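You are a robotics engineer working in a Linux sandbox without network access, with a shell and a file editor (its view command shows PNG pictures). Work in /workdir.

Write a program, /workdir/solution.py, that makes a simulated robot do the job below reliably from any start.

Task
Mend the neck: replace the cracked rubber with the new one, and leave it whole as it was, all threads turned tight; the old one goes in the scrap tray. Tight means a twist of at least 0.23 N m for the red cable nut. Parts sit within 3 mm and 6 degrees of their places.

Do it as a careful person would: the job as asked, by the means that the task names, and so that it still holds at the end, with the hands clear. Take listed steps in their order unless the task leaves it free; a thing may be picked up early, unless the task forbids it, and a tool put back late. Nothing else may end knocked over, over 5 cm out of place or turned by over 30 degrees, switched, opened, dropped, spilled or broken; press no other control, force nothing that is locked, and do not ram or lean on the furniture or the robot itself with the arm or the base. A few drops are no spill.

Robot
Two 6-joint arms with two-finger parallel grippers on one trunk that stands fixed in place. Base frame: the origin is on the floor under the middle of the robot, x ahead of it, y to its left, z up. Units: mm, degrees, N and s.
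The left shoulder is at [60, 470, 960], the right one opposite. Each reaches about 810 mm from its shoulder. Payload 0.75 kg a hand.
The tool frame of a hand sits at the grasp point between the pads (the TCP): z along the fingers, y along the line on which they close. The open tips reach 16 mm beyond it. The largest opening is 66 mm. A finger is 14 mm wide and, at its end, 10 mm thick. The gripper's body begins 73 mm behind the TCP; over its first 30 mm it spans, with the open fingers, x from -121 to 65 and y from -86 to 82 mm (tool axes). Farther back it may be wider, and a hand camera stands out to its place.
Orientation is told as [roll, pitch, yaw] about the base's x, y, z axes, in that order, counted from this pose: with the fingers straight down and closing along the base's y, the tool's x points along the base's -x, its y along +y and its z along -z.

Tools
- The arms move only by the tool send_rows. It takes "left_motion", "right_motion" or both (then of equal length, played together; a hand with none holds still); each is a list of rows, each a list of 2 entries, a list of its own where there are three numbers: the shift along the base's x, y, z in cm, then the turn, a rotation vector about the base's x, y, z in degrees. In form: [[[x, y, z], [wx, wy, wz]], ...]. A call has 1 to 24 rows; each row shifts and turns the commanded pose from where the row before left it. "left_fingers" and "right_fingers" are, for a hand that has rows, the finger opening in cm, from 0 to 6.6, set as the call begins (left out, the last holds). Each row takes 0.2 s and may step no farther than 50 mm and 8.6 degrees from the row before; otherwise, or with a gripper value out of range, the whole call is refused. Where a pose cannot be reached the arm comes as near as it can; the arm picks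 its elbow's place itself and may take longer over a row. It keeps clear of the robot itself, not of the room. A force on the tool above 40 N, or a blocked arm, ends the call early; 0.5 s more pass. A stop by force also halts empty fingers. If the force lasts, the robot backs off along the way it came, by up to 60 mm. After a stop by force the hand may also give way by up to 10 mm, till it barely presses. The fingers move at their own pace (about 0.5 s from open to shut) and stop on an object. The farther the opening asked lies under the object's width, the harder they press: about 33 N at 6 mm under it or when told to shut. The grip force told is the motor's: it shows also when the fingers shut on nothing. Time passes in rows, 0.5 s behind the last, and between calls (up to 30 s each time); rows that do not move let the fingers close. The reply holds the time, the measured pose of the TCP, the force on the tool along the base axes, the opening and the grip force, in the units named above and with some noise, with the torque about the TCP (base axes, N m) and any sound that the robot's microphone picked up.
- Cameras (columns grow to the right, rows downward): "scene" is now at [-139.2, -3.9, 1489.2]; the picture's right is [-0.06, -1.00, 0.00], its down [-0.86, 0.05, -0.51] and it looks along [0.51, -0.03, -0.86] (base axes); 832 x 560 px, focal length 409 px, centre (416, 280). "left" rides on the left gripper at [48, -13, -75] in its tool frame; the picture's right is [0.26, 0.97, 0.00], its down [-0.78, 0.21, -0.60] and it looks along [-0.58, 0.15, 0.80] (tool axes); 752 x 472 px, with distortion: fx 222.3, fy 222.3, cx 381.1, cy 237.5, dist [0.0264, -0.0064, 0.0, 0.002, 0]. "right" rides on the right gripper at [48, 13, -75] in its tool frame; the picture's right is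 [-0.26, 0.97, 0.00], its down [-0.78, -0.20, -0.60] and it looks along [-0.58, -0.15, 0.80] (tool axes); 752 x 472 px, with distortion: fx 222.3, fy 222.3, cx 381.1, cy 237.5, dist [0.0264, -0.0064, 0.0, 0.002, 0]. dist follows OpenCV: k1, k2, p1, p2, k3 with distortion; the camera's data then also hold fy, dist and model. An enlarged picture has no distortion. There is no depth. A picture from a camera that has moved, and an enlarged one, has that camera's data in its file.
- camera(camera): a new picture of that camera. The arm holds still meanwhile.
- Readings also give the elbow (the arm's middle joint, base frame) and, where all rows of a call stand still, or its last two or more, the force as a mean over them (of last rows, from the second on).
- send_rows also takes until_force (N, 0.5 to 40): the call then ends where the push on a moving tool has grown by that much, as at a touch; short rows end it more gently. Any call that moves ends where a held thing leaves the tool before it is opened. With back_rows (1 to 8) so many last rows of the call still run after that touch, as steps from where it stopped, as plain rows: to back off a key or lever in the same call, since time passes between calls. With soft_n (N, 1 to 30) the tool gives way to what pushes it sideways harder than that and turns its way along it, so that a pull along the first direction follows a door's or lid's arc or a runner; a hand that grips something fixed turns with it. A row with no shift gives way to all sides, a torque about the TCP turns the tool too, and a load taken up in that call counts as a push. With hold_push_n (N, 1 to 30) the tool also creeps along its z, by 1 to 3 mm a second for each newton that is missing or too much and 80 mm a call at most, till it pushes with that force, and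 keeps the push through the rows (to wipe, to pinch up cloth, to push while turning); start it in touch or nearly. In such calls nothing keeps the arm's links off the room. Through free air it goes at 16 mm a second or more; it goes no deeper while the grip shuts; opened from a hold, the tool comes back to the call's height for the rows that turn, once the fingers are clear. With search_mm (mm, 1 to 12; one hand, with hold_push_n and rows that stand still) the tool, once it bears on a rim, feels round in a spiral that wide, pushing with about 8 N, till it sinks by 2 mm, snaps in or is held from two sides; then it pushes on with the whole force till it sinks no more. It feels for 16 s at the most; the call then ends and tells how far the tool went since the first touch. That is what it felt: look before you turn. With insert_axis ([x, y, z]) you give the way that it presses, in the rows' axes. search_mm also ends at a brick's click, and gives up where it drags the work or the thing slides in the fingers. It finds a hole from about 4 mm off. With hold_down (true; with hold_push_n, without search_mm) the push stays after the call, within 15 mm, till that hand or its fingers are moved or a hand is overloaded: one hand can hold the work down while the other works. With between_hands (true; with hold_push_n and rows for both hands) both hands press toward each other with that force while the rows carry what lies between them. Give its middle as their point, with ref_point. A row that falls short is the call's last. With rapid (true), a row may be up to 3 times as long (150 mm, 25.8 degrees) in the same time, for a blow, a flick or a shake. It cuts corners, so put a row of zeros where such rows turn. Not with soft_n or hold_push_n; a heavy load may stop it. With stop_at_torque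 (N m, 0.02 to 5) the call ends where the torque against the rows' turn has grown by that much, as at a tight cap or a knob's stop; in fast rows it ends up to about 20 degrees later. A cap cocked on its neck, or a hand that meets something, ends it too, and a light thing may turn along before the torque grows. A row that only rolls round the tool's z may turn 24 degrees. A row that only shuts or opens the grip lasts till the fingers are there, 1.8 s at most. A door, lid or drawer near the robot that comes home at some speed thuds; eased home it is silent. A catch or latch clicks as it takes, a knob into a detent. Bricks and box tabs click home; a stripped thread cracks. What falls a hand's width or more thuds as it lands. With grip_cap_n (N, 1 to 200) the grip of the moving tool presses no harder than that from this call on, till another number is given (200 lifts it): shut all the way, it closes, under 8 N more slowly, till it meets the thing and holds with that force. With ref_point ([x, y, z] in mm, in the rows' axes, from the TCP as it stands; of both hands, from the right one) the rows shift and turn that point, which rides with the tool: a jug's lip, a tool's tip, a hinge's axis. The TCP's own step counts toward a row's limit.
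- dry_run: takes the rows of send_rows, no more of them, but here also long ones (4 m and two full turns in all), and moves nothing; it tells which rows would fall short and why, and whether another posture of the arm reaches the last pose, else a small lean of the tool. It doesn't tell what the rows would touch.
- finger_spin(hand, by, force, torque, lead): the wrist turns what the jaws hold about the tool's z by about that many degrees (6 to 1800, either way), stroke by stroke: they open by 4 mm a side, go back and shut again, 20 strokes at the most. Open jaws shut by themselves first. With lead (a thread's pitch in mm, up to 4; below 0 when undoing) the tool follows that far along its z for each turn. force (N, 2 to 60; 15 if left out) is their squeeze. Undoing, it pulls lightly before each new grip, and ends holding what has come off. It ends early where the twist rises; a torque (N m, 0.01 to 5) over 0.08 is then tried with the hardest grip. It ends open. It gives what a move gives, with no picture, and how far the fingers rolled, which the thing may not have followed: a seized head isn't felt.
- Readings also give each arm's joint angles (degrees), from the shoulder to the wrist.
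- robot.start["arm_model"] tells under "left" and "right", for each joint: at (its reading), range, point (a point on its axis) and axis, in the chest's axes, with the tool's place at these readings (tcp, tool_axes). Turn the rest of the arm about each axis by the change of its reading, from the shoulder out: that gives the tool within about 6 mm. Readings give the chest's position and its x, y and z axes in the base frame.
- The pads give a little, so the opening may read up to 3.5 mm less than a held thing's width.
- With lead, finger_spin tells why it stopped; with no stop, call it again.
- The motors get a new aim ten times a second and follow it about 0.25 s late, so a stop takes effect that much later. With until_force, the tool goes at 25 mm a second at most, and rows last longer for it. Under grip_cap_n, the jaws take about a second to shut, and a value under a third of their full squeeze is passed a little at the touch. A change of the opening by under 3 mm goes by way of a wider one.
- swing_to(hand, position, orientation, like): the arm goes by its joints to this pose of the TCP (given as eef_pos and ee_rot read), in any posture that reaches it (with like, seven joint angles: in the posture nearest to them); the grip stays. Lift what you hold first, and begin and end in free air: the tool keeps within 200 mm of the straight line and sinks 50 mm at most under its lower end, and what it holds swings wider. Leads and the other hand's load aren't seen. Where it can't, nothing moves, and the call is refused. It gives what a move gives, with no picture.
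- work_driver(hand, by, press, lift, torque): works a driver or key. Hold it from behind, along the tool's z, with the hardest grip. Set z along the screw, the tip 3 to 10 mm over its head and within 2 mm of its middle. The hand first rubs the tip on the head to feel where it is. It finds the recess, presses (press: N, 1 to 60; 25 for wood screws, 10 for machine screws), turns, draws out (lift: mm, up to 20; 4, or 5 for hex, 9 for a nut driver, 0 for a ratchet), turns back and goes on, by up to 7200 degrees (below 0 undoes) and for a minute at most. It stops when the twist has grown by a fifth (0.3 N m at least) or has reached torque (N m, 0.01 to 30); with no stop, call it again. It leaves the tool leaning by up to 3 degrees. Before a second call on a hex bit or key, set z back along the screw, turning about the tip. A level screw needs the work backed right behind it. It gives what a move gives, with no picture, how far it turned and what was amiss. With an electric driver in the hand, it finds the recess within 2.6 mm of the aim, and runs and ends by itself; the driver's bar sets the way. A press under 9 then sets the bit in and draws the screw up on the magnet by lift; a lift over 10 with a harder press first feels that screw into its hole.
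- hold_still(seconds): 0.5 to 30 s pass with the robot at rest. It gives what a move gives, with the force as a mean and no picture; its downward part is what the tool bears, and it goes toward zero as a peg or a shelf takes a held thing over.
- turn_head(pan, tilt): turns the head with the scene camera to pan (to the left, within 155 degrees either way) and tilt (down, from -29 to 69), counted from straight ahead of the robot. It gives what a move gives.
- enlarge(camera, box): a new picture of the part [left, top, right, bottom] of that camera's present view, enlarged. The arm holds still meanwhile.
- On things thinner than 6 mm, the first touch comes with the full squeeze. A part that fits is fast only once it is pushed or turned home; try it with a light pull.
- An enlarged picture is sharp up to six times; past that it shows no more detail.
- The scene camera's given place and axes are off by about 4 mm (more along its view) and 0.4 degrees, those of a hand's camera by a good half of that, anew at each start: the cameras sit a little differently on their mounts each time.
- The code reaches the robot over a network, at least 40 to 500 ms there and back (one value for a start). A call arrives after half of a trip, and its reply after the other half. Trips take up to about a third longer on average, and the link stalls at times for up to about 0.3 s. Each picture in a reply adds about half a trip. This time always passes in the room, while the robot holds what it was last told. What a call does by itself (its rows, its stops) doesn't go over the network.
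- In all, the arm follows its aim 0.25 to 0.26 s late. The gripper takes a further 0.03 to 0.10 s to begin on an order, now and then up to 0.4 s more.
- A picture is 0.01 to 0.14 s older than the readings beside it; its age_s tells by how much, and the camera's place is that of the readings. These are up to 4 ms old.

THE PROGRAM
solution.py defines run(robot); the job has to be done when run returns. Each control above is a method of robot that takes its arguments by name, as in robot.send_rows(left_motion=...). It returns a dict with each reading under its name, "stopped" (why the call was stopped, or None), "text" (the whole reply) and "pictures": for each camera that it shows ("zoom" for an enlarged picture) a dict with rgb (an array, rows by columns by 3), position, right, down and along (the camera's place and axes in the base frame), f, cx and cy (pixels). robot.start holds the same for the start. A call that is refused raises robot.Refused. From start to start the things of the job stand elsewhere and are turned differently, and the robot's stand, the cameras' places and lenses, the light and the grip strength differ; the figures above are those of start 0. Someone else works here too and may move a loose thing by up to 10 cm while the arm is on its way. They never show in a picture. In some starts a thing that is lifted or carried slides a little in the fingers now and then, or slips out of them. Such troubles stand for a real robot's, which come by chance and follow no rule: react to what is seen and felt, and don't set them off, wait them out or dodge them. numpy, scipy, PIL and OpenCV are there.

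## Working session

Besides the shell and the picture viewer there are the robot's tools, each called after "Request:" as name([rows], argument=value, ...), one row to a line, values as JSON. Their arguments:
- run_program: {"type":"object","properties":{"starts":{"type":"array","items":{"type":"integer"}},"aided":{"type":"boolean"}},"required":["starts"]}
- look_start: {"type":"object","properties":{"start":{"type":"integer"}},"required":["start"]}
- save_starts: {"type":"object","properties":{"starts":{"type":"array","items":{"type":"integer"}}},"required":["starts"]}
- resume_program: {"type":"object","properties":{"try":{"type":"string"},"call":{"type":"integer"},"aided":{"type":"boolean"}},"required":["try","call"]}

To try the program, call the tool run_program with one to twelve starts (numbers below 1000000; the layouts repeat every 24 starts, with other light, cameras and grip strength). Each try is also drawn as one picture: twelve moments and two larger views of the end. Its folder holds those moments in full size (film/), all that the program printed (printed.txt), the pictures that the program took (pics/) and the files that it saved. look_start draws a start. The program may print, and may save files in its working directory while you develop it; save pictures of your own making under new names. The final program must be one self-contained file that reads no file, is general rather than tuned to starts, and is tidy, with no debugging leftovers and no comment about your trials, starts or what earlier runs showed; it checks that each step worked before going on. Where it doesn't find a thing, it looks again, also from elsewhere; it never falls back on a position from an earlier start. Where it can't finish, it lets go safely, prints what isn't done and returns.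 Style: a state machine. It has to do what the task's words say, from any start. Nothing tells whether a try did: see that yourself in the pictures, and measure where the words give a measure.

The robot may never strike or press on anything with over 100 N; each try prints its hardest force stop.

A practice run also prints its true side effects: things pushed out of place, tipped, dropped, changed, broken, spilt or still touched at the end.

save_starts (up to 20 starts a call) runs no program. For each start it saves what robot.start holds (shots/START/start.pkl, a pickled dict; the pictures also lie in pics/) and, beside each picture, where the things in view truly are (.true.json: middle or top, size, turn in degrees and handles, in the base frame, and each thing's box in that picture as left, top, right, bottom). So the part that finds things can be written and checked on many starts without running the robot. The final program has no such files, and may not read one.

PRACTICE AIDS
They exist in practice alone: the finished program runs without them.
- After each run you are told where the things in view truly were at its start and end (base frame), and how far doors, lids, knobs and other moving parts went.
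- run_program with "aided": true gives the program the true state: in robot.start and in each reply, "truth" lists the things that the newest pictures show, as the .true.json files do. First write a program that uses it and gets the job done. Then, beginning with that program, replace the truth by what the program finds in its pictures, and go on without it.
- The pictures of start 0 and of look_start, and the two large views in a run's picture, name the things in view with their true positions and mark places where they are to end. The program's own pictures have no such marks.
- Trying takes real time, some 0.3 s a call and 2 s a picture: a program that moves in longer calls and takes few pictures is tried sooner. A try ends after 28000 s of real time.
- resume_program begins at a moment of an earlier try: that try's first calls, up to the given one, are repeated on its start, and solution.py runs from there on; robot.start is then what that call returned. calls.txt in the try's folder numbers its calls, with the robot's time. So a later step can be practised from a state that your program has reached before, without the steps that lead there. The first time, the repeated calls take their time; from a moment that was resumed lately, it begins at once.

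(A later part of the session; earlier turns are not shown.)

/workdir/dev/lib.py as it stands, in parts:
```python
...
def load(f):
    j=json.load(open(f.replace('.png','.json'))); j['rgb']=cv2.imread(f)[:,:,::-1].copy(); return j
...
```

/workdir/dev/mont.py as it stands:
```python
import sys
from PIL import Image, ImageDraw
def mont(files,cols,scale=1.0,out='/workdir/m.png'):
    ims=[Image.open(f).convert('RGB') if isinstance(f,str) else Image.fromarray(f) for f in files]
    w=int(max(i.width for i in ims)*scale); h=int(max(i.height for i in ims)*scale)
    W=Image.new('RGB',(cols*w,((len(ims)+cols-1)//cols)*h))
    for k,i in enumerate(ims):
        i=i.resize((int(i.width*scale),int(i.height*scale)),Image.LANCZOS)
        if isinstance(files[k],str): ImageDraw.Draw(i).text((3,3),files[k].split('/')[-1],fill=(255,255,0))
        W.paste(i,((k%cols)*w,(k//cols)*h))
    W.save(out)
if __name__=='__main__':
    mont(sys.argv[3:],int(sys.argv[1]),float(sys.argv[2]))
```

Request:
run_program(starts=[3,4,7,13], aided=true)

```text
start 3: the program ran to its end; ended at 2695 s after 1754 calls; force stops 1, the hardest at 42 N; side effects: none; picture: runs/013_start3/film.png
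truly, at the start (base frame, mm): rubber middle [485.0, 73.0, 780.0], turned -90.0 degrees; neck disc middle [485.0, 73.0, 792.0], turned -90.0 degrees; rubber middle [485.0, 73.0, 805.0], turned -90.0 degrees; neck disc middle [485.0, 73.0, 817.0], turned -90.0 degrees; rubber middle [368.0, 256.0, 748.0], turned 126.0 degrees; neck disc middle [485.0, 73.0, 842.0], turned -90.0 degrees; rubber middle [485.0, 73.0, 855.0], turned -90.0 degrees; blue head plate middle [485.0, 73.0, 869.0], turned -90.0 degrees; cable bushing middle [485.0, 73.0, 882.0], turned -90.0 degrees; red cable nut middle [485.0, 73.0, 897.0], turned -90.0 degrees; cracked rubber middle [485.0, 73.0, 830.0], turned -90.0 degrees; neck scrap top [525.0, -72.0, 744.0], turned -90.0 degrees; brown mailer right inner wall middle [379.0, 390.0, 741.0], turned to -0.0 degrees (shut 90.0, open 0.0); brown mailer right wall top middle [379.0, 417.0, 741.0], turned to -0.0 degrees (shut 90.0, open 0.0); load cell middle [519.0, 373.0, 758.0], turned -90.0 degrees; brown mailer right outer wall middle [379.0, 445.0, 741.0], turned to -0.0 degrees (shut 90.0, open 0.0)
truly, at the end (base frame, mm): rubber middle [485.0, 73.0, 780.0], turned -91.0 degrees; neck disc middle [485.0, 73.0, 792.0], turned -91.0 degrees; rubber middle [485.0, 73.0, 804.0], turned -91.0 degrees; neck disc middle [485.0, 73.0, 817.0], turned -91.0 degrees; rubber middle [485.0, 73.0, 829.0], turned 117.0 degrees; neck disc middle [484.0, 73.0, 842.0], turned -93.0 degrees; rubber middle [484.0, 73.0, 854.0], turned -85.0 degrees; blue head plate middle [484.0, 73.0, 868.0], turned -91.0 degrees; cable bushing middle [484.0, 73.0, 881.0], turned -91.0 degrees; red cable nut middle [485.0, 73.0, 897.0], turned 108.0 degrees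; cracked rubber middle [528.0, -74.0, 752.0], turned -121.0 degrees; neck scrap top [525.0, -72.0, 744.0], turned -90.0 degrees; brown mailer right front ear middle [312.0, 454.0, 741.0], turned to -0.0 degrees (shut 90.0, open 0.0); brown mailer right inner wall middle [379.0, 390.0, 741.0], turned to -0.0 degrees (shut 90.0, open 0.0); brown mailer right wall top middle [379.0, 417.0, 741.0], turned to -0.0 degrees (shut 90.0, open 0.0); brown mailer right outer wall middle [379.0, 445.0, 741.0], turned to -0.0 degrees (shut 90.0, open 0.0)
truly, parts that move: brown mailer right inner wall turns from 90 (shut) to 0 (open) degrees: -0 at the start, -0 to -0 on the way, -0 at the end; brown mailer right wall top turns from 90 (shut) to 0 (open) degrees: -0 at the start, -0 to -0 on the way, -0 at the end; brown mailer right outer wall turns from 90 (shut) to 0 (open) degrees: -0 at the start, -0 to -0 on the way, -0 at the end; brown mailer right front ear turns from 90 (shut) to 0 (open) degrees: -0 at the start, -0 to -0 on the way, -0 at the end; brown mailer right back ear turns from 90 (shut) to 0 (open) degrees: 0 at the start, 0 to 0 on the way, 0 at the end
1753 t2694   mv [-244  324  140] err [0.1 0.6 9.3] 1.5 F [-1  1  0] op 65.8
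1754 t2694 Not done: the nut is not tight

start 4: the program ran to its end; ended at 760 s after 407 calls; force stops 0; side effects: none; picture: runs/013_start4/film.png
truly, at the start (base frame, mm): rubber middle [435.0, 123.0, 780.0], turned -90.0 degrees; neck disc middle [435.0, 123.0, 792.0], turned -90.0 degrees; rubber middle [435.0, 123.0, 805.0], turned -90.0 degrees; neck disc middle [435.0, 123.0, 817.0], turned -90.0 degrees; rubber middle [547.0, 158.0, 748.0], turned 34.0 degrees; neck disc middle [435.0, 123.0, 842.0], turned -90.0 degrees; rubber middle [435.0, 123.0, 855.0], turned -90.0 degrees; blue head plate middle [435.0, 123.0, 869.0], turned -90.0 degrees; cable bushing middle [435.0, 123.0, 882.0], turned -90.0 degrees; red cable nut middle [435.0, 123.0, 897.0], turned -90.0 degrees; cracked rubber middle [435.0, 123.0, 830.0], turned -90.0 degrees; neck scrap top [475.0, -22.0, 744.0], turned -90.0 degrees; scrap tray middle [475.0, -22.0, 752.0], turned -90.0 degrees; brown mailer right inner wall middle [329.0, 440.0, 741.0], turned to -0.0 degrees (shut 90.0, open 0.0); load cell middle [469.0, 423.0, 758.0], turned -90.0 degrees
truly, at the end (base frame, mm): rubber middle [435.0, 123.0, 780.0], turned -90.0 degrees; neck disc middle [435.0, 123.0, 792.0], turned -90.0 degrees; rubber middle [435.0, 123.0, 804.0], turned -90.0 degrees; neck disc middle [435.0, 123.0, 817.0], turned -90.0 degrees; rubber middle [435.0, 123.0, 829.0], turned 99.0 degrees; neck disc middle [434.0, 123.0, 842.0], turned -93.0 degrees; rubber middle [434.0, 123.0, 854.0], turned -90.0 degrees; blue head plate middle [434.0, 123.0, 868.0], turned -106.0 degrees; cable bushing middle [435.0, 123.0, 881.0], turned -92.0 degrees; red cable nut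 middle [435.0, 123.0, 897.0], turned 41.0 degrees; cracked rubber middle [474.0, -24.0, 752.0], turned -57.0 degrees; neck scrap top [475.0, -22.0, 744.0], turned -90.0 degrees; brown mailer right inner wall middle [329.0, 440.0, 741.0], turned to -0.0 degrees (shut 90.0, open 0.0); brown mailer right front ear middle [262.0, 505.0, 741.0], turned to -0.0 degrees (shut 90.0, open 0.0); brown mailer right wall top middle [329.0, 467.0, 741.0], turned to -0.0 degrees (shut 90.0, open 0.0); brown mailer right outer wall middle [329.0, 495.0, 741.0], turned to -0.0 degrees (shut 90.0, open 0.0)
truly, parts that move: brown mailer right inner wall turns from 90 (shut) to 0 (open) degrees: -0 at the start, -0 to -0 on the way, -0 at the end; brown mailer right wall top turns from 90 (shut) to 0 (open) degrees: -0 at the start, -0 to -0 on the way, -0 at the end; brown mailer right front ear turns from 90 (shut) to 0 (open) degrees: -0 at the start, -0 to -0 on the way, -0 at the end; brown mailer right outer wall turns from 90 (shut) to 0 (open) degrees: -0 at the start, -0 to -0 on the way, -0 at the end; brown mailer right back ear turns from 90 (shut) to 0 (open) degrees: 0 at the start, 0 to 0 on the way, 0 at the end; brown mailer right lid wing turns from 90 (shut) to 0 (open) degrees: 0 at the start, 0 to 0 on the way, 0 at the end
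407 t760 scrap 1.0
407 t760 The neck is mended and the cracked rubber lies in the scrap tray.

start 7: the program ran to its end; ended at 235 s after 120 calls; force stops 0; side effects: none; picture: runs/013_start7/film.png
truly, at the start (base frame, mm): rubber middle [385.0, -27.0, 780.0], turned -90.0 degrees; neck disc middle [385.0, -27.0, 792.0], turned -90.0 degrees; rubber middle [385.0, -27.0, 805.0], turned -90.0 degrees; neck disc middle [385.0, -27.0, 817.0], turned -90.0 degrees; rubber middle [413.0, 95.0, 748.0], turned 48.0 degrees; neck disc middle [385.0, -27.0, 842.0], turned -90.0 degrees; rubber middle [385.0, -27.0, 855.0], turned -90.0 degrees; blue head plate middle [385.0, -27.0, 869.0], turned -90.0 degrees; cable bushing middle [385.0, -27.0, 882.0], turned -90.0 degrees; red cable nut middle [385.0, -27.0, 897.0], turned -90.0 degrees; cracked rubber middle [385.0, -27.0, 830.0], turned -90.0 degrees; neck scrap top [425.0, -172.0, 744.0], turned -90.0 degrees; scrap tray middle [425.0, -172.0, 752.0], turned -90.0 degrees; load cell middle [419.0, 273.0, 758.0], turned -90.0 degrees; brown mailer right inner wall middle [279.0, 290.0, 741.0], turned to -0.0 degrees (shut 90.0, open 0.0); brown mailer right wall top middle [279.0, 317.0, 741.0], turned to -0.0 degrees (shut 90.0, open 0.0)
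truly, at the end (base frame, mm): rubber middle [385.0, -27.0, 780.0], turned -90.0 degrees; neck disc middle [385.0, -27.0, 792.0], turned -90.0 degrees; rubber middle [385.0, -27.0, 805.0], turned -90.0 degrees; neck disc middle [385.0, -27.0, 817.0], turned -90.0 degrees; rubber middle [413.0, 95.0, 748.0], turned 48.0 degrees; neck disc middle [385.0, -27.0, 842.0], turned -90.0 degrees; rubber middle [385.0, -27.0, 855.0], turned -90.0 degrees; blue head plate middle [385.0, -26.0, 869.0], turned -90.0 degrees; cable bushing middle [328.0, -236.0, 747.0], turned -103.0 degrees; red cable nut middle [325.0, -186.0, 748.0], turned 170.0 degrees; cracked rubber middle [385.0, -27.0, 830.0], turned -90.0 degrees; neck scrap top [425.0, -172.0, 744.0], turned -90.0 degrees; brown mailer right front ear middle [212.0, 354.0, 741.0], turned to -0.0 degrees (shut 90.0, open 0.0); brown mailer front wall middle [211.0, 443.0, 741.0], turned to 0.0 degrees (shut 90.0, open 0.0); brown mailer right outer wall middle [279.0, 345.0, 741.0], turned to -0.0 degrees (shut 90.0, open 0.0); brown mailer middle [279.0, 443.0, 741.0], turned -90.0 degrees
truly, parts that move: brown mailer right inner wall turns from 90 (shut) to 0 (open) degrees: -0 at the start, -0 to -0 on the way, -0 at the end; brown mailer right wall top turns from 90 (shut) to 0 (open) degrees: -0 at the start, -0 to -0 on the way, -0 at the end; brown mailer right front ear turns from 90 (shut) to 0 (open) degrees: -0 at the start, -0 to -0 on the way, -0 at the end; brown mailer right outer wall turns from 90 (shut) to 0 (open) degrees: -0 at the start, -0 to -0 on the way, -0 at the end; brown mailer front wall turns from 90 (shut) to 0 (open) degrees: 0 at the start, 0 to 0 on the way, 0 at the end
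119 t234   mv [-144 -379  139] err [-1.1 -0.1  3.8] 1.3 F [ 0 -1 -1] op 66.2
120 t235 Not done: the cracked rubber is not in the scrap tray; the neck is not whole with the new rubber; the nut is not tight

start 13: the program ran to its end; ended at 802 s after 427 calls; force stops 1, the hardest at 49 N; side effects: none; picture: runs/013_start13/film.png
truly, at the start (base frame, mm): rubber middle [435.0, 23.0, 780.0], turned -90.0 degrees; neck disc middle [435.0, 23.0, 792.0], turned -90.0 degrees; rubber middle [435.0, 23.0, 805.0], turned -90.0 degrees; neck disc middle [435.0, 23.0, 817.0], turned -90.0 degrees; rubber middle [581.0, -46.0, 748.0], turned 122.0 degrees; neck disc middle [435.0, 23.0, 842.0], turned -90.0 degrees; rubber middle [435.0, 23.0, 855.0], turned -90.0 degrees; blue head plate middle [435.0, 23.0, 869.0], turned -90.0 degrees; cable bushing middle [435.0, 23.0, 882.0], turned -90.0 degrees; red cable nut middle [435.0, 23.0, 897.0], turned -90.0 degrees; cracked rubber middle [435.0, 23.0, 830.0], turned -90.0 degrees; neck scrap top [376.0, 150.0, 744.0], turned -5.0 degrees; scrap tray middle [376.0, 150.0, 752.0], turned -5.0 degrees; brown mailer right inner wall middle [329.0, 340.0, 741.0], turned to -0.0 degrees (shut 90.0, open 0.0); brown mailer right wall top middle [329.0, 367.0, 741.0], turned to -0.0 degrees (shut 90.0, open 0.0); load cell middle [469.0, 323.0, 758.0], turned -90.0 degrees
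truly, at the end (base frame, mm): rubber middle [435.0, 23.0, 780.0], turned -90.0 degrees; neck disc middle [435.0, 23.0, 792.0], turned -90.0 degrees; rubber middle [435.0, 23.0, 805.0], turned -90.0 degrees; neck disc middle [435.0, 23.0, 817.0], turned -90.0 degrees; rubber middle [436.0, 23.0, 830.0], turned 151.0 degrees; neck disc middle [435.0, 23.0, 842.0], turned -86.0 degrees; rubber middle [435.0, 23.0, 855.0], turned -88.0 degrees; blue head plate middle [435.0, 22.0, 869.0], turned -87.0 degrees; cable bushing middle [322.0, 74.0, 747.0], turned -94.0 degrees; red cable nut middle [477.0, 163.0, 748.0], turned -64.0 degrees; cracked rubber middle [396.0, 182.0, 752.0], turned -65.0 degrees; neck scrap top [397.0, 179.0, 744.0], turned -6.0 degrees; scrap tray middle [397.0, 179.0, 752.0], turned -6.0 degrees; brown mailer right inner wall middle [329.0, 340.0, 741.0], turned to -0.0 degrees (shut 90.0, open 0.0); load cell middle [469.0, 323.0, 758.0], turned -90.0 degrees; brown mailer right wall top middle [329.0, 367.0, 741.0], turned to -0.0 degrees (shut 90.0, open 0.0)
truly, parts that move: brown mailer right inner wall turns from 90 (shut) to 0 (open) degrees: -0 at the start, -0 to -0 on the way, -0 at the end; brown mailer right wall top turns from 90 (shut) to 0 (open) degrees: -0 at the start, -0 to -0 on the way, -0 at the end; brown mailer right front ear turns from 90 (shut) to 0 (open) degrees: -0 at the start, -0 to -0 on the way, -0 at the end; brown mailer right outer wall turns from 90 (shut) to 0 (open) degrees: -0 at the start, -0 to -0 on the way, -0 at the end; brown mailer front wall turns from 90 (shut) to 0 (open) degrees: 0 at the start, 0 to 0 on the way, 0 at the end; brown mailer right lid wing turns from 90 (shut) to 0 (open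) degrees: 0 at the start, 0 to 0 on the way, 0 at the end; brown mailer right back ear turns from 90 (shut) to 0 (open) degrees: 0 at the start, 0 to 0 on the way, 0 at the end
424 t799   mv [  0   0 188] err [  -0.1    0.3 -188.3] 0.7 F [ 2 -4  4] op 35.7
427 t802 Not done: the neck is not whole with the new rubber; the nut is not tight
```

```bash
cd /workdir; for s in 3 4 7 13; do echo "--- $s"; grep -n "Setback\|Trace\|nut style\|survey \|wall" runs/013_start$s/log.txt | cut -c1-230; done; grep -n "twists\|turn \|pull\|short" runs/013_start3/log.txt | cut -c1-150 | sed -n 1,75p
```

```text
--- 3
4:7 t10 survey [494.  76.   0.] 0.05 0.84 {0: np.float64(0.0), 2: np.float64(0.0), 4: np.float64(1.0), 6: np.float64(0.0)}
7:7 t10 wall [396. 396. 388. 388. 388. 388. 388. 208. 204. 204. 200. 200. 196. 196. 192. 192. 188. 188. 184. 184. 180. 180. 180. 176. 172. 172. 292. 292. 292. 292. 292.] 12
14:18 t29 nut style 8 60
368:560 t993 Setback in tighten: the nut does not get tight
405:687 t1176 Setback in tighten: stopped in row 6 (left hand): the force on the tool passed its limit at 42 N (the readings are from after the stop); the commanded pose is now the measured one
446:811 t1354 Setback in tighten: stopped in row 11 (left hand): the held thing left the tool; the commanded pose is now the measured one
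520:1124 t1796 Setback in tighten: the nut does not get tight
596:1438 t2244 Setback in tighten: the nut does not get tight
670:1750 t2685 Setback in tighten: the nut does not get tight
--- 4
4:7 t10 survey [446. 124.   0.] -0.14 0.87 {0: np.float64(0.0), 2: np.float64(0.0), 4: np.float64(1.0), 6: np.float64(0.0)}
7:7 t10 wall [396. 396. 376. 376. 376. 376. 376. 328. 328. 328. 328. 180. 184. 188. 192. 192. 196. 200. 200. 204. 208. 212. 212. 216. 220. 220. 292. 292. 292. 292. 292.] 12
15:18 t30 nut style 0 90
--- 7
4:7 t10 survey [392. -24.   0.] 0.42 0.87 {0: np.float64(0.0), 2: np.float64(0.0), 4: np.float64(1.0), 6: np.float64(0.0)}
7:7 t10 wall [396. 396. 348. 348. 348. 348. 348. 232. 172. 172. 172. 172. 172. 172. 172. 168. 168. 168. 168. 168. 164. 164. 164. 164. 164. 164. 288. 288. 288. 288. 288.] 11
14:18 t31 nut style 0 90
76:109 t214 Setback in lay_down: there is no free place on the mat
81:110 t216 Setback in lay_down: there is no free place on the mat
86:111 t217 Setback in lay_down: there is no free place on the mat
91:112 t219 Setback in lay_down: there is no free place on the mat
96:113 t220 Setback in lay_down: there is no free place on the mat
101:114 t222 Setback in lay_down: there is no free place on the mat
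--- 13
4:7 t10 survey [436.  24.   0.] 0.33 0.84 {0: np.float64(0.0), 2: np.float64(0.030303030303030304), 4: np.float64(1.0), 6: np.float64(0.0)}
7:7 t10 wall [396. 396. 380. 380. 380. 380. 380. 364. 224. 224. 224. 220. 220. 220. 216. 216. 216. 216. 216. 212. 212. 212. 212. 208. 208. 208. 284. 284. 284. 284. 284.] 9
14:18 t31 nut style 8 60
50:104 t205 Setback in lay_down: stopped in row 6 (left hand): the held thing left the tool; the commanded pose is now the measured one
227:269 t529 Setback in put_on: the neck disc missed the rod
242:280 t546 Setback in put_on: the neck disc missed the rod
311:339 t656 Setback in fetch: stopped in row 15 (left hand): the held thing left the tool; the commanded pose is now the measured one
366:387 t744 Setback in put_on: the bushing missed the rod
377:394 t754 Setback in put_on: the bushing missed the rod
389:402 t767 Setback in put_on: the bushing missed the rod
400:409 t777 Setback in put_on: the bushing missed the rod
406:413 t782 Setback in put_on: the neck does not look as it should
412:417 t786 Setback in put_on: the neck does not look as it should
25:31 t49 turn 60 889.35 [1.4 0.9 0.1] -0.01
26:35 t57 turn 60 889.77 [ 1.4  0.9 -1.5] -0.03
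27:39 t66 turn 60 890.18 [-0.4  0.2 -0.4] -0.04
28:43 t74 turn 60 890.6 [ 2.1  1.3 -0.6] 0.04
29:47 t83 turn 60 891.02 [ 0.3  0.6 -1.3] 0.0
30:51 t91 turn 60 891.43 [ 0.6  0.8 -0.9] -0.02
31:55 t99 turn 60 891.85 [1.  0.8 0.3] -0.01
32:59 t107 turn 60 892.27 [ 0.1  0.5 -3.8] -0.01
33:63 t115 turn 60 892.68 [1.  0.7 1. ] 0.03
34:67 t124 turn 60 893.1 [ 1.2  1.  -1.8] 0.0
35:71 t132 turn 60 893.52 [ 0.2  0.8 -7.2] 0.0
36:75 t140 turn 60 893.93 [0.5 0.6 5.1] -0.02
37:79 t148 turn 60 894.35 [ 0.4  0.5 -4.9] -0.01
38:83 t157 turn 60 894.77 [1.  0.8 1.2] -0.01
39:87 t165 turn 60 895.18 [-0.   0.6  1.7] -0.03
40:91 t173 turn 60 895.6 [ 0.3  0.5 -2.7] -0.05
41:95 t182 turn 60 896.0 [1.6 0.8 2.8] -0.03
43:96 t183 pull [-0.1  0.   0.2]
45:101 t193 turn 60 896.0 [0.9 0.6 1.3] -0.04
47:102 t195 pull [-0.7 -0.9 10.5]
310:338 t632 nut short 1.72
320:352 t658 turn -60 895.19 [1.8 0.7 4. ] 0.0
321:356 t666 turn -60 894.77 [ 2.   0.6 -7.4] -0.01
322:360 t674 turn -60 894.36 [1.8 0.7 2.8] 0.01
323:364 t684 turn -60 893.94 [2.2 1.4 1.2] 0.01
324:368 t691 turn -60 893.52 [2.2 1.  3.1] -0.06
326:369 t693 pull [-0.3  0.1  0.5]
328:374 t703 turn -60 893.11 [1.9 0.4 5.3] 0.03
329:378 t711 turn -60 892.69 [ 2.4  2.1 -2.5] -0.07
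330:382 t720 turn -60 892.27 [1.8 0.6 3. ] 0.0
331:386 t729 turn -60 891.86 [ 1.7 -0.1 -1.7] 0.04
332:390 t738 turn -60 891.44 [ 1.8  0.7 -2.7] 0.04
333:394 t747 turn -60 891.02 [1.9 0.4 0.3] 0.0
334:398 t755 turn -60 890.61 [2.  1.  0.9] 0.05
335:402 t763 turn -60 890.19 [ 2.2  1.3 -1.7] -0.02
336:406 t772 turn -60 889.77 [1.9 0.7 0.6] 0.02
337:410 t780 turn -60 889.36 [2.  1.  1.7] -0.01
338:414 t789 turn -60 888.94 [2.2 1.7 2.1] 0.04
339:420 t795 twists [0.05, 0.04, 0.04, 0.01, 0.04, 0.04]
340:424 t803 turn -60 888.52 [2. 1. 0.] 0.03
341:430 t810 twists [0.04, 0.14, 0.05, 0.08, 0.08, 0.09]
342:434 t817 turn -60 888.5 [ 2.3  1.3 -1.5] 0.07
343:440 t824 twists [0.1, 0.16, 0.19, 0.13, 0.19, 0.22]
344:444 t831 turn -60 888.5 [ 2.4  3.1 -1. ] 0.17
345:450 t838 twists [0.14, 0.24, 0.24, 0.25, 0.25, 0.3]
346:454 t846 turn -60 888.5 [2.  0.6 0.4] 0.09
347:460 t852 twists [0.24, 0.23, 0.28, 0.19, 0.21, 0.24]
348:464 t860 turn -60 888.5 [ 2.3  2.2 -1.3] 0.12
349:470 t866 twists [0.26, 0.16, 0.2, 0.25, 0.29, 0.25]
350:474 t874 turn -60 888.5 [1.9 0.3 0.9] 0.09
351:480 t880 twists [0.22, 0.24, 0.22, 0.2, 0.23, 0.24]
352:484 t888 turn -60 888.5 [ 2.4  2.3 -0.7] 0.2
353:490 t894 twists [0.23, 0.24, 0.25, 0.24, 0.29, 0.24]
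354:494 t902 turn -60 888.5 [2.6 4.  0.1] 0.15
355:500 t909 twists [0.19, 0.24, 0.22, 0.27, 0.27, 0.21]
356:504 t916 turn -60 888.5 [ 2.6  5.2 -0.7] 0.24
357:510 t922 twists [0.21, 0.17, 0.24, 0.26, 0.28, 0.31]
358:514 t930 turn -60 888.5 [ 2.4  4.2 -0.2] 0.14
359:520 t936 twists [0.17, 0.21, 0.2, 0.22, 0.21, 0.26]
360:524 t944 turn -60 888.5 [2.2 1.  3. ] 0.12
361:530 t950 twists [0.21, 0.21, 0.24, 0.23, 0.21, 0.27]
362:534 t958 turn -60 888.5 [ 2.4  3.3 -1.1] 0.09
363:540 t964 twists [0.27, 0.26, 0.24, 0.26, 0.31, 0.24]
364:544 t972 turn -60 888.5 [2.2 1.  3.6] 0.26
365:550 t978 twists [0.14, 0.17, 0.2, 0.21, 0.17, 0.28]
366:554 t986 turn -60 888.5 [ 2.  -0.1  1.8] 0.22
367:560 t993 twists [0.27, 0.29, 0.23, 0.26, 0.24, 0.26]
383:577 t1022 turn -60 888.5 [2.6 2.9 0.7] 0.21
384:583 t1028 twists [0.21, 0.26, 0.23, 0.2, 0.24, 0.27]
385:587 t1036 turn -60 888.5 [2.4 1.2 0.5] 0.2
386:593 t1042 twists [0.22, 0.22, 0.19, 0.18, 0.24, 0.22]
387:597 t1050 turn -60 888.5 [ 2.6  2.4 -0.8] 0.24
388:603 t1056 twists [0.24, 0.23, 0.26, 0.24, 0.3, 0.24]
389:607 t1064 turn -60 888.5 [ 2.9  3.6 -1. ] 0.1
390:613 t1070 twists [0.16, 0.22, 0.25, 0.19, 0.26, 0.25]
```

```bash
cd /workdir && for s in 3 4 7 13; do echo "--- $s"; ls -l --time-style=full-iso runs/013_start$s/ | awk '{print $7,$9}' | sort | sed -n '2,3p;$p';  done; sed -n 40,62p runs/013_start13/log.txt | cut -c1-200; sed -n 215,245p runs/013_start13/log.txt | cut -c1-170
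```

```text
--- 3
00:00:00.000000000 calls.txt
00:00:00.000000000 film.png
10:17:07.859416883 film
--- 4
00:00:00.000000000 calls.txt
00:00:00.000000000 film.png
08:52:35.519397703 film
--- 7
00:00:00.000000000 calls.txt
00:00:00.000000000 film.png
08:44:19.919395829 film
--- 13
00:00:00.000000000 calls.txt
00:00:00.000000000 film.png
08:52:37.183397709 film
94 t184   mv [ 0  0 12] err [ -0.2   0.1 -11.8] 0.7 F [ 4 -5 -8] op 28.5
94 t184 pull [-0.2  0.1  0.2]
95 t186   mv [ 1  0 -5] err [-0.4 -0.3  4.7] 0.6 F [-7  7  1] op 28.5
99 t194 turn 60 896.0 [ 0.3 -0.2  4.3] -0.06
100 t196   mv [ 0  0 12] err [-0.9  0.1 -2.6] 0.4 F [-5  7 -2] op 28.7
100 t196 pull [-0.9  0.1  9.4]
101 t200   mv [ 0 -1 16] err [ -1.1   0.5 -26.2] 2.1 F [  1  -1 -20] op 28.7
101 t200 == carry
101 t200 == lay_down
102 t202   mv [ 0  0 26] err [ -0.4   0.1 -24.9] 1.8 F [  1  -1 -20] op 28.7
104 t205 Setback in lay_down: stopped in row 6 (left hand): the held thing left the tool; the commanded pose is now the measured one
104 t205 == recover
107 t209   mv [ 0  0 16] err [-1.1 -1.4 -2.8] 0.4 F [ 3 -3  1] op 43.7
107 t209 == take_stock
109 t212   mv [-12 -64   3] err [-2.3 -1.9  0.2] 0.4 F [-4  5 -1] op 43.7
111 t213 neck 0.73 shift [-0.4  3.3 -0.6] change [ 0.7  0.2 -1.6] swing [-2.8  3.1  1.9] lead [0.13, -0.68, -0.86, 0.01, 0.02, 0.14, -0.0, 0.48, 0.45, 0.14, 0.12, 0.08]
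111 t213 top cable nut [ 0.1 -0.1 -0.5] [ 0.2  0.3 57. ] 0.87 1.0
111 t213 == plan
111 t213 == undo_nut
113 t217   mv [2 2 2] err [-1.3 -2.7 -0. ] 0.3 F [0 1 0] op 65.5
115 t218 neck 0.72 shift [-0.8  3.5  0.5] change [-0.4  0.2  1.1] swing [-2.8  3.1  1.6] lead [0.06, -0.74, -0.72, -0.03, 0.08, 0.1, 0.05, 0.48, 0.45, 0.11, 0.13, 0.11]
115 t218 top cable nut [ 0.2  0.  -0.3] [-0.5 -0.3 57. ] 1.0 1.0
116 t221   mv [  1   3 -12] err [-1.3 -1.4 -1.2] 0.2 F [ 2 -3  1] op 43.9
259 t507 fit [544.4 205.6 740. ] 0.71
260 t510   mv [ -1   1 -36] err [ 0.4 -1.9  0.9] 0.2 F [ 3 -2  0] op 65.3
261 t511   mv [ 0  2 -1] err [ 0.7 -0.5  0.4] 0.2 F [0 0 0] op 65.3
262 t513   mv [ -1   0 -12] err [-0.9  0.1 -0.2] 0.1 F [-1 -1  0] op 65.3
264 t520   mv [  0   0 187] err [-1.5 -0.3 -7.6] 0.7 F [ 4 -2 -1] op 55.4
264 t520 == carry
264 t520 == put_on
266 t524   mv [-107 -181    8] err [-1.6  0.4 -0.7] 0.1 F [0 0 0] op 55.4
267 t524 neck 0.83 shift [-2.3  4.4  0.3] change [-1.5  0.9 -0.3] swing [-3.1  2.6  1.9] lead [-0.04, -0.9, -0.7, 0.03, -0.01, -0.07, 0.1, 0.66, 0.38, 0.09, 0.16, 0.11]
267 t524 held neck disc [0.  0.1 0.9] [ 1.5  0.1 57. ] 0.51
268 t527   mv [  2   0 -22] err [0.5 0.1 0.1] 0.1 F [ 3 -3  0] op 55.4
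269 t529   mv [ -1   0 -15] err [ 0.3 -0.8 10.2] 0.8 F [-6  6  6] op 55.8
269 t529 Setback in put_on: the neck disc missed the rod
269 t529 == recover
270 t531   mv [ 0  0 27] err [-0.2  0.5 -5.6] 0.6 F [-2  2 -2] op 55.8
270 t531 == carry
270 t531 == put_on
272 t534   mv [-1  1  5] err [-0.1  0.2  0. ] 0.0 F [0 0 0] op 55.8
273 t534 neck 0.84 shift [-1.9  4.2  0.5] change [ 0.3 -0.2  0.1] swing [-3.1  2.6  1.9] lead [-0.03, -0.89, -0.7, 0.02, 0.03, -0.04, 0.1, 0.66, 0.39, 0.09, 0.14, 0.13]
273 t534 held neck disc [-0.6 -0.  -0.5] [ 8.1  0.5 56.4] 0.48
274 t536   mv [ -2   2 -22] err [ 1.3  0.2 -3.3] 0.3 F [ 1 -1 -1] op 55.8
275 t538   mv [-1  0  3] err [ 0.5  0.6 -3.3] 0.3 F [ 2 -2 -1] op 55.8
276 t539   mv [-1 -1  3] err [ 0.6  0.4 -2.9] 0.3 F [ 2 -2 -2] op 55.8
277 t541   mv [-1  0  3] err [-0.1  0.5 -2.6] 0.4 F [ 3 -3  0] op 55.8
278 t542   mv [ 0 -1  3] err [ 0.1  0.1 -2.1] 0.3 F [ 3 -4  0] op 55.8
279 t544   mv [0 0 2] err [ 0.1 -0.2 -0.5] 0.2 F [ 3 -3  0] op 55.8
280 t546   mv [  0   0 -14] err [-1.4 -1.6 10.1] 0.7 F [-4  4  5] op 55.8
280 t546 Setback in put_on: the neck disc missed the rod
280 t546 == recover
281 t548   mv [ 0  0 27] err [ 0.5 -1.   0.5] 0.4 F [ 1 -1 -1] op 55.8
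281 t548 == carry
```

```bash
cd /workdir && sed -n 300,425p runs/013_start13/log.txt | sed 's/lead .*//' | cut -c1-170
```

```text
329 t637 top rubber [ 0.7  0.1 -1.2] [ 0.  -0.1 57. ] 0.96 0.94
329 t637 == plan
329 t637 == fetch
329 t637 fetch head plate [317.5 -66.1 740. ] left (12, 0)
331 t641   mv [-121  -87    2] err [-1.6 -1.6  3.8] 0.3 F [-3  6 -2] op 62.4
333 t645   mv [   0    2 -139] err [ 1.6  1.5 -2. ] 0.3 F [-2  4  0] op 65.9
334 t645 spot head plate [319.  -67.6   0. ] 1.0
334 t645 fit [319.7 -68.5 739.2] 0.94
335 t647   mv [  0  -3 -34] err [ 0.5 -0.4 -0.8] 0.1 F [-2  6  0] op 65.9
336 t649   mv [ -1   0 -14] err [ 0.6  0.4 -2.3] 0.2 F [-1  3  0] op 65.9
337 t651   mv [-1  0  2] err [ 0.5  0.5 -2.5] 0.1 F [ 0 -1  0] op 65.9
339 t656 Setback in fetch: stopped in row 15 (left hand): the held thing left the tool; the commanded pose is now the measured one
339 t656 == recover
342 t660   mv [ 0  0 37] err [ 0.5 -1.7  1. ] 0.4 F [ 3 -5  1] op 65.6
342 t660 == take_stock
344 t664   mv [115  98  -1] err [ 0.9 -1.   0.6] 0.4 F [2 0 1] op 65.6
347 t665 neck 0.68 shift [-1.7  2.7 -0.3] change [-1.6  0.  -0.3] swing [-2.5  2.8  1.9] 
347 t665 top rubber [ 0.2  0.  -0.3] [-0.3 -0.  57. ] 0.99 0.94
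347 t665 == search
348 t671   mv [-186  377  134] err [-1.8 -0.2  6.3] 1.9 F [0 0 0] op 65.6
349 t671 tray [374.5 151.5   0. ] 174 0.96
349 t671 spot head plate [317.5 -70.5   0. ] 1.0
349 t671 == plan
349 t671 == fetch
349 t671 fetch head plate [317.5 -70.5 740. ] left (12, 0)
351 t678   mv [  70 -471 -141] err [  0.4   1.9 -13.3] 1.5 F [ 3 -5  1] op 65.6
353 t682   mv [   0   -2 -122] err [-0.7 -0.5  0.3] 0.3 F [-2  5  0] op 65.6
354 t682 spot head plate [315.5 -69.5   0. ] 1.0
354 t682 fit [317.5 -71.8 738.7] 0.95
355 t684   mv [  0   0 -37] err [ 0.  -0.  -0.9] 0.2 F [0 1 0] op 65.6
356 t686   mv [  0   0 -14] err [0.5 0.1 2.3] 0.2 F [0 0 0] op 65.6
357 t688   mv [-1  0 -2] err [-0.1  0.1 -0.2] 0.1 F [ 1 -2  0] op 65.6
359 t695   mv [  0   0 187] err [-1.6  0.2 -6.9] 0.6 F [ 1 -2 -2] op 55.6
359 t695 == carry
359 t695 == put_on
361 t698   mv [121  96   8] err [ 1.5  1.1 -7.9] 0.8 F [ 0  0 -3] op 55.6
362 t698 neck 0.85 shift [-1.4  2.5  1.1] change [ 0.3 -0.2  1.4] swing [-2.6  2.8  1.9] 
362 t698 held head plate [-1.9  0.1 -0.2] [-1.5 -0.3 57. ] 1.0
363 t700   mv [ -1  -2 -15] err [-0.   0.4  1.2] 0.2 F [-4  5 -2] op 55.6
364 t703   mv [  0   0 -16] err [-1.1 -0.7  1.6] 0.3 F [-1  2 -1] op 55.6
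365 t705   mv [  1   1 -31] err [-1.2 -1.1  3.2] 0.4 F [-3  4 -2] op 55.6
367 t709   mv [ 0  0 62] err [-0.8 -0.2 -1.7] 0.1 F [ 0 -1 -1] op 65.7
368 t709 neck 0.75 shift [-1.1  4.3  0.8] change [ 0.3  1.7 -0.3] swing [-3.1  3.   1.7] 
368 t709 top head plate [ 0.  -0.1 -0.2] [-0.4  0.3 57. ] 0.92 0.92
368 t709 == plan
368 t709 == fetch
368 t709 fetch bushing [526.2 144.4 740. ] left (12, 0)
370 t713   mv [ 90 122   2] err [-0.8 -1.   2.6] 0.2 F [-2  2 -1] op 65.7
372 t717   mv [   1    1 -138] err [-0.6 -0.4  0.1] 0.3 F [ 1 -1 -1] op 36.1
373 t717 spot bushing [527.7 145.9   0. ] 1.0
373 t717 fit [527.4 145.3 740.7] 0.93
374 t719   mv [  1   1 -33] err [-1.5 -1.6 -2.1] 0.3 F [ 0  0 -1] op 36.1
375 t721   mv [1 2 2] err [ 1.8  0.2 -1.3] 0.2 F [ 2 -1  0] op 36.1
376 t722   mv [-2  0  1] err [ 0.8  0.8 -0.1] 0.2 F [-2  0  0] op 36.1
377 t724   mv [ -1  -1 -17] err [-0.4  0.2  3. ] 0.2 F [-3  3  0] op 36.1
378 t726   mv [ 0  0 -3] err [ 0.5 -1.4  2.5] 0.3 F [-4  3  0] op 36.1
380 t732   mv [  0   0 182] err [-0.1 -1.2 -0. ] 0.2 F [ 0  0 -1] op 20.7
380 t732 == carry
380 t732 == put_on
382 t736   mv [ -92 -120    4] err [-1.3 -1.1  0.4] 0.2 F [ 1 -2  1] op 20.7
383 t736 neck 0.77 shift [-0.8  4.4  0.5] change [ 0.2  0.2 -0.3] swing [-3.   3.   1.7] 
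383 t736 held bushing [ 0.  -0.   0.4] [ 0.9  0.2 57. ] 0.73
384 t738   mv [  0   2 -23] err [ 0.8 -0.2 -2.1] 0.1 F [ 1 -3  0] op 20.7
385 t740   mv [-1  0  2] err [-0.8  0.9 -2.2] 0.4 F [-2  2 -1] op 20.7
386 t742   mv [ 1 -1  2] err [ 0.2 -0.3 -0.6] 0.1 F [ 4 -6  1] op 20.7
387 t744   mv [  0   0 -14] err [ 0.8 -1.3  9.4] 0.8 F [ 0 -1  8] op 20.7
387 t744 Setback in put_on: the bushing missed the rod
387 t744 == recover
388 t746   mv [ 0  0 24] err [ 0.2 -0.4  1.5] 0.2 F [ 2 -3  1] op 20.7
388 t746 == carry
388 t746 == put_on
390 t748   mv [-1  2  2] err [-0.8  0.2  4.9] 0.3 F [-4  5 -2] op 20.7
391 t748 neck 0.73 shift [-1.1  4.3  0.4] change [-0.2 -0.2 -0. ] swing [-3.1  3.   1.7] 
391 t748 held bushing [-2.1  0.   0.7] [ 8.9 -0.  56.3] 0.74
392 t750   mv [ -1   1 -28] err [ 0.  -0.7 -0.7] 0.2 F [0 0 0] op 20.7
393 t752   mv [0 1 1] err [ 0.4 -0.4  0.1] 0.2 F [ 0 -1  0] op 20.7
394 t754   mv [  0   0 -15] err [ 2.2 -3.5 12.3] 1.6 F [ 1 -3  9] op 20.7
394 t754 Setback in put_on: the bushing missed the rod
394 t754 == recover
395 t756   mv [ 0  0 21] err [-0.1  0.3 -0.2] 0.2 F [ 2 -3  1] op 20.7
395 t756 == carry
395 t756 == put_on
397 t758   mv [-2  3  4] err [-0.7 -0.  -1.4] 0.1 F [ 2 -2 -1] op 20.7
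398 t758 neck 0.66 shift [0.8 4.6 0.8] change [1.8 0.3 0.4] swing [-3.   3.   2.3] 
398 t758 held bushing [-0.7 -0.   0.4] [ 2.6 -0.  56.9] 0.69
399 t761   mv [ -2   0 -21] err [ 0.8 -0.7  1.2] 0.3 F [ 1 -1  1] op 20.7
400 t763   mv [-1  1 -1] err [-0.9  0.7 -1.3] 0.3 F [ 0  1 -1] op 20.7
401 t764   mv [ 1 -1  1] err [0.1 0.  0.4] 0.1 F [ 1 -1  0] op 20.7
402 t767   mv [  0   0 -15] err [-0.1 -1.4  7.4] 0.6 F [0 0 1] op 20.7
402 t767 Setback in put_on: the bushing missed the rod
402 t767 == recover
403 t769   mv [ 0  0 27] err [ 0.3 -0.3 -0.8] 0.3 F [ 2 -2  0] op 20.7
403 t769 == carry
403 t769 == put_on
405 t771   mv [0 2 4] err [ 0.2 -0.5  0.4] 0.1 F [ 2 -2  0] op 20.7
406 t771 neck 0.58 shift [1.2 4.4 0.6] change [ 0.5 -0.2 -0.2] swing [-2.9  2.9  2.6] 
406 t771 held bushing [-3.5 -0.2  2.1] [11.3 -0.1 55.9] 0.66
407 t774   mv [ -1   1 -24] err [-0.3  1.2  0.5] 0.1 F [0 1 0] op 20.7
408 t775   mv [ 0 -1  0] err [-0.4  0.1 -0.5] 0.2 F [ 1  0 -1] op 20.7
409 t777   mv [  0   0 -14] err [ 1.9 -2.7 13.7] 1.6 F [-1  2  6] op 20.7
409 t777 Setback in put_on: the bushing missed the rod
409 t777 == recover
410 t779   mv [ 0  0 22] err [-0.7  0.7  1.3] 0.3 F [-1  0  0] op 20.7
410 t779 == carry
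410 t779 == put_on
412 t782   mv [-1  2  0] err [-1.   0.8 -0.2] 0.1 F [ 0 -1 -1] op 20.7
413 t782 Setback in put_on: the neck does not look as it should
413 t782 == recover
414 t784   mv [ 0  0 -1] err [1.6 1.3 1.3] 0.2 F [-1  1 -1] op 20.7
414 t784 == carry
414 t784 == put_on
416 t786   mv [-1 -2  0] err [ 1.1  0.3 -0.6] 0.1 F [ 0 -1  0] op 20.7
417 t786 Setback in put_on: the neck does not look as it should
417 t786 == give_up
419 t790   mv [-121   39   -1] err [-0.8 -1.3  3.9] 0.7 F [-1 -1  0] op 20.7
420 t790 held bushing [ 0.5  0.1 -0.8] [ 1.9  0.3 57. ] 0.55
420 t790 lay bushing [316.  64. 740.] 1.0 1.0
421 t794   mv [  -1    3 -177] err [ 1.2  0.6 13. ] 2.6 F [0 0 0] op 20.7
422 t797   mv [ -1  -1 -27] err [-2.3  9.2  1.3] 3.8 F [-2  2  7] op 20.7
424 t799   mv [  0   0 188] err [  -0.1    0.3 -188.3] 0.7 F [ 2 -4  4] op 35.7
427 t802 Not done: the neck is not whole with the new rubber; the nut is not tight
```

```bash
cd /workdir && ls runs/013_start13/fit_0{267,273,383,391,406}*; python3 dev/mont.py 2 1 runs/013_start13/fit_0{267,383,406}*; python3 - <<'E'
import pickle
L=pickle.load(open('runs/013_start13/log.pkl','rb'))
for i in (421,422,423,424,425,426,427):
    e=L[i]; print(i,e['call'][0],e['stopped'],e['left_eef_pos'],e['left_ee_rot'],e['left_joint angles'],[l for l in e['text'].split('\n') if ':' not in l[:25] or 'short' in l or 'clear' in l])
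E
```

```text
runs/013_start13/fit_0267_036.jpg
runs/013_start13/fit_0267_037.jpg
runs/013_start13/fit_0273_038.jpg
runs/013_start13/fit_0273_039.jpg
runs/013_start13/fit_0383_063.jpg
runs/013_start13/fit_0383_064.jpg
runs/013_start13/fit_0391_065.jpg
runs/013_start13/fit_0391_066.jpg
runs/013_start13/fit_0406_069.jpg
runs/013_start13/fit_0406_070.jpg
421 send_rows None [316.0, 60.3, 784.7] [4.9, -33.4, -62.8] [59.2, 28.8, 0.0, 115.3, -51.1, 3.7, 47.9] ["left hand out of reach, approached as far as the arm can: row 10 (row 10: the arm can't take that pose from this posture; short by 8.0 mm and 1.0 degrees)", "left joints allow a turn about the tool's z of: [100.0, -140.0]"]
422 send_rows None [312.5, 68.9, 759.0] [5.1, -32.2, -62.8] [59.1, 32.0, 0.0, 116.3, -104.2, 3.2, 101.1] ["left joints allow a turn about the tool's z of: [80.0, -80.0]"]
423 send_rows None [312.1, 69.7, 756.2] [5.1, -32.0, -62.8] [59.1, 32.4, 0.0, 116.4, -108.0, 3.2, 104.8] ["left joints allow a turn about the tool's z of: [80.0, -80.0]"]
424 send_rows None [312.0, 70.0, 756.1] [4.6, -32.0, -62.0] [59.1, 32.4, 0.0, 116.4, -106.8, 3.2, 104.3] ["left hand out of reach, approached as far as the arm can: row 1 (row 1: the arm can't take that pose from this posture; short by 13.0 mm and 4.0 degrees)", "left joints allow a turn about the tool's z of: [80.0, -90.0]"]
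425 send_rows None [322.1, 78.0, 756.6] [4.8, -31.9, -60.7] [57.6, 32.2, 0.0, 116.6, -103.7, 3.2, 101.0] ["left joints allow a turn about the tool's z of: [80.0, -90.0]"]
426 send_rows stopped in row 1 (left hand): the force on the tool passed its limit at 49 N (the readings are from after the stop); the commanded pose is now the measured one [322.6, 77.3, 756.6] [5.3, -32.2, -62.2] [57.4, 32.2, 0.0, 116.7, -115.1, 3.0, 111.0] ["left joints allow a turn about the tool's z of: [90.0, -80.0]", 'stopped in row 1 (left hand): the force on the tool passed its limit at 49 N (the readings are from after the stop); the commanded pose is now the measured one']
427 send_rows None [322.5, 77.3, 756.7] [5.0, -32.2, -61.6] [57.4, 32.2, 0.0, 116.7, -115.1, 3.0, 111.5] ["right joints allow a turn about the tool's z of: [170.0, -170.0]"]
```

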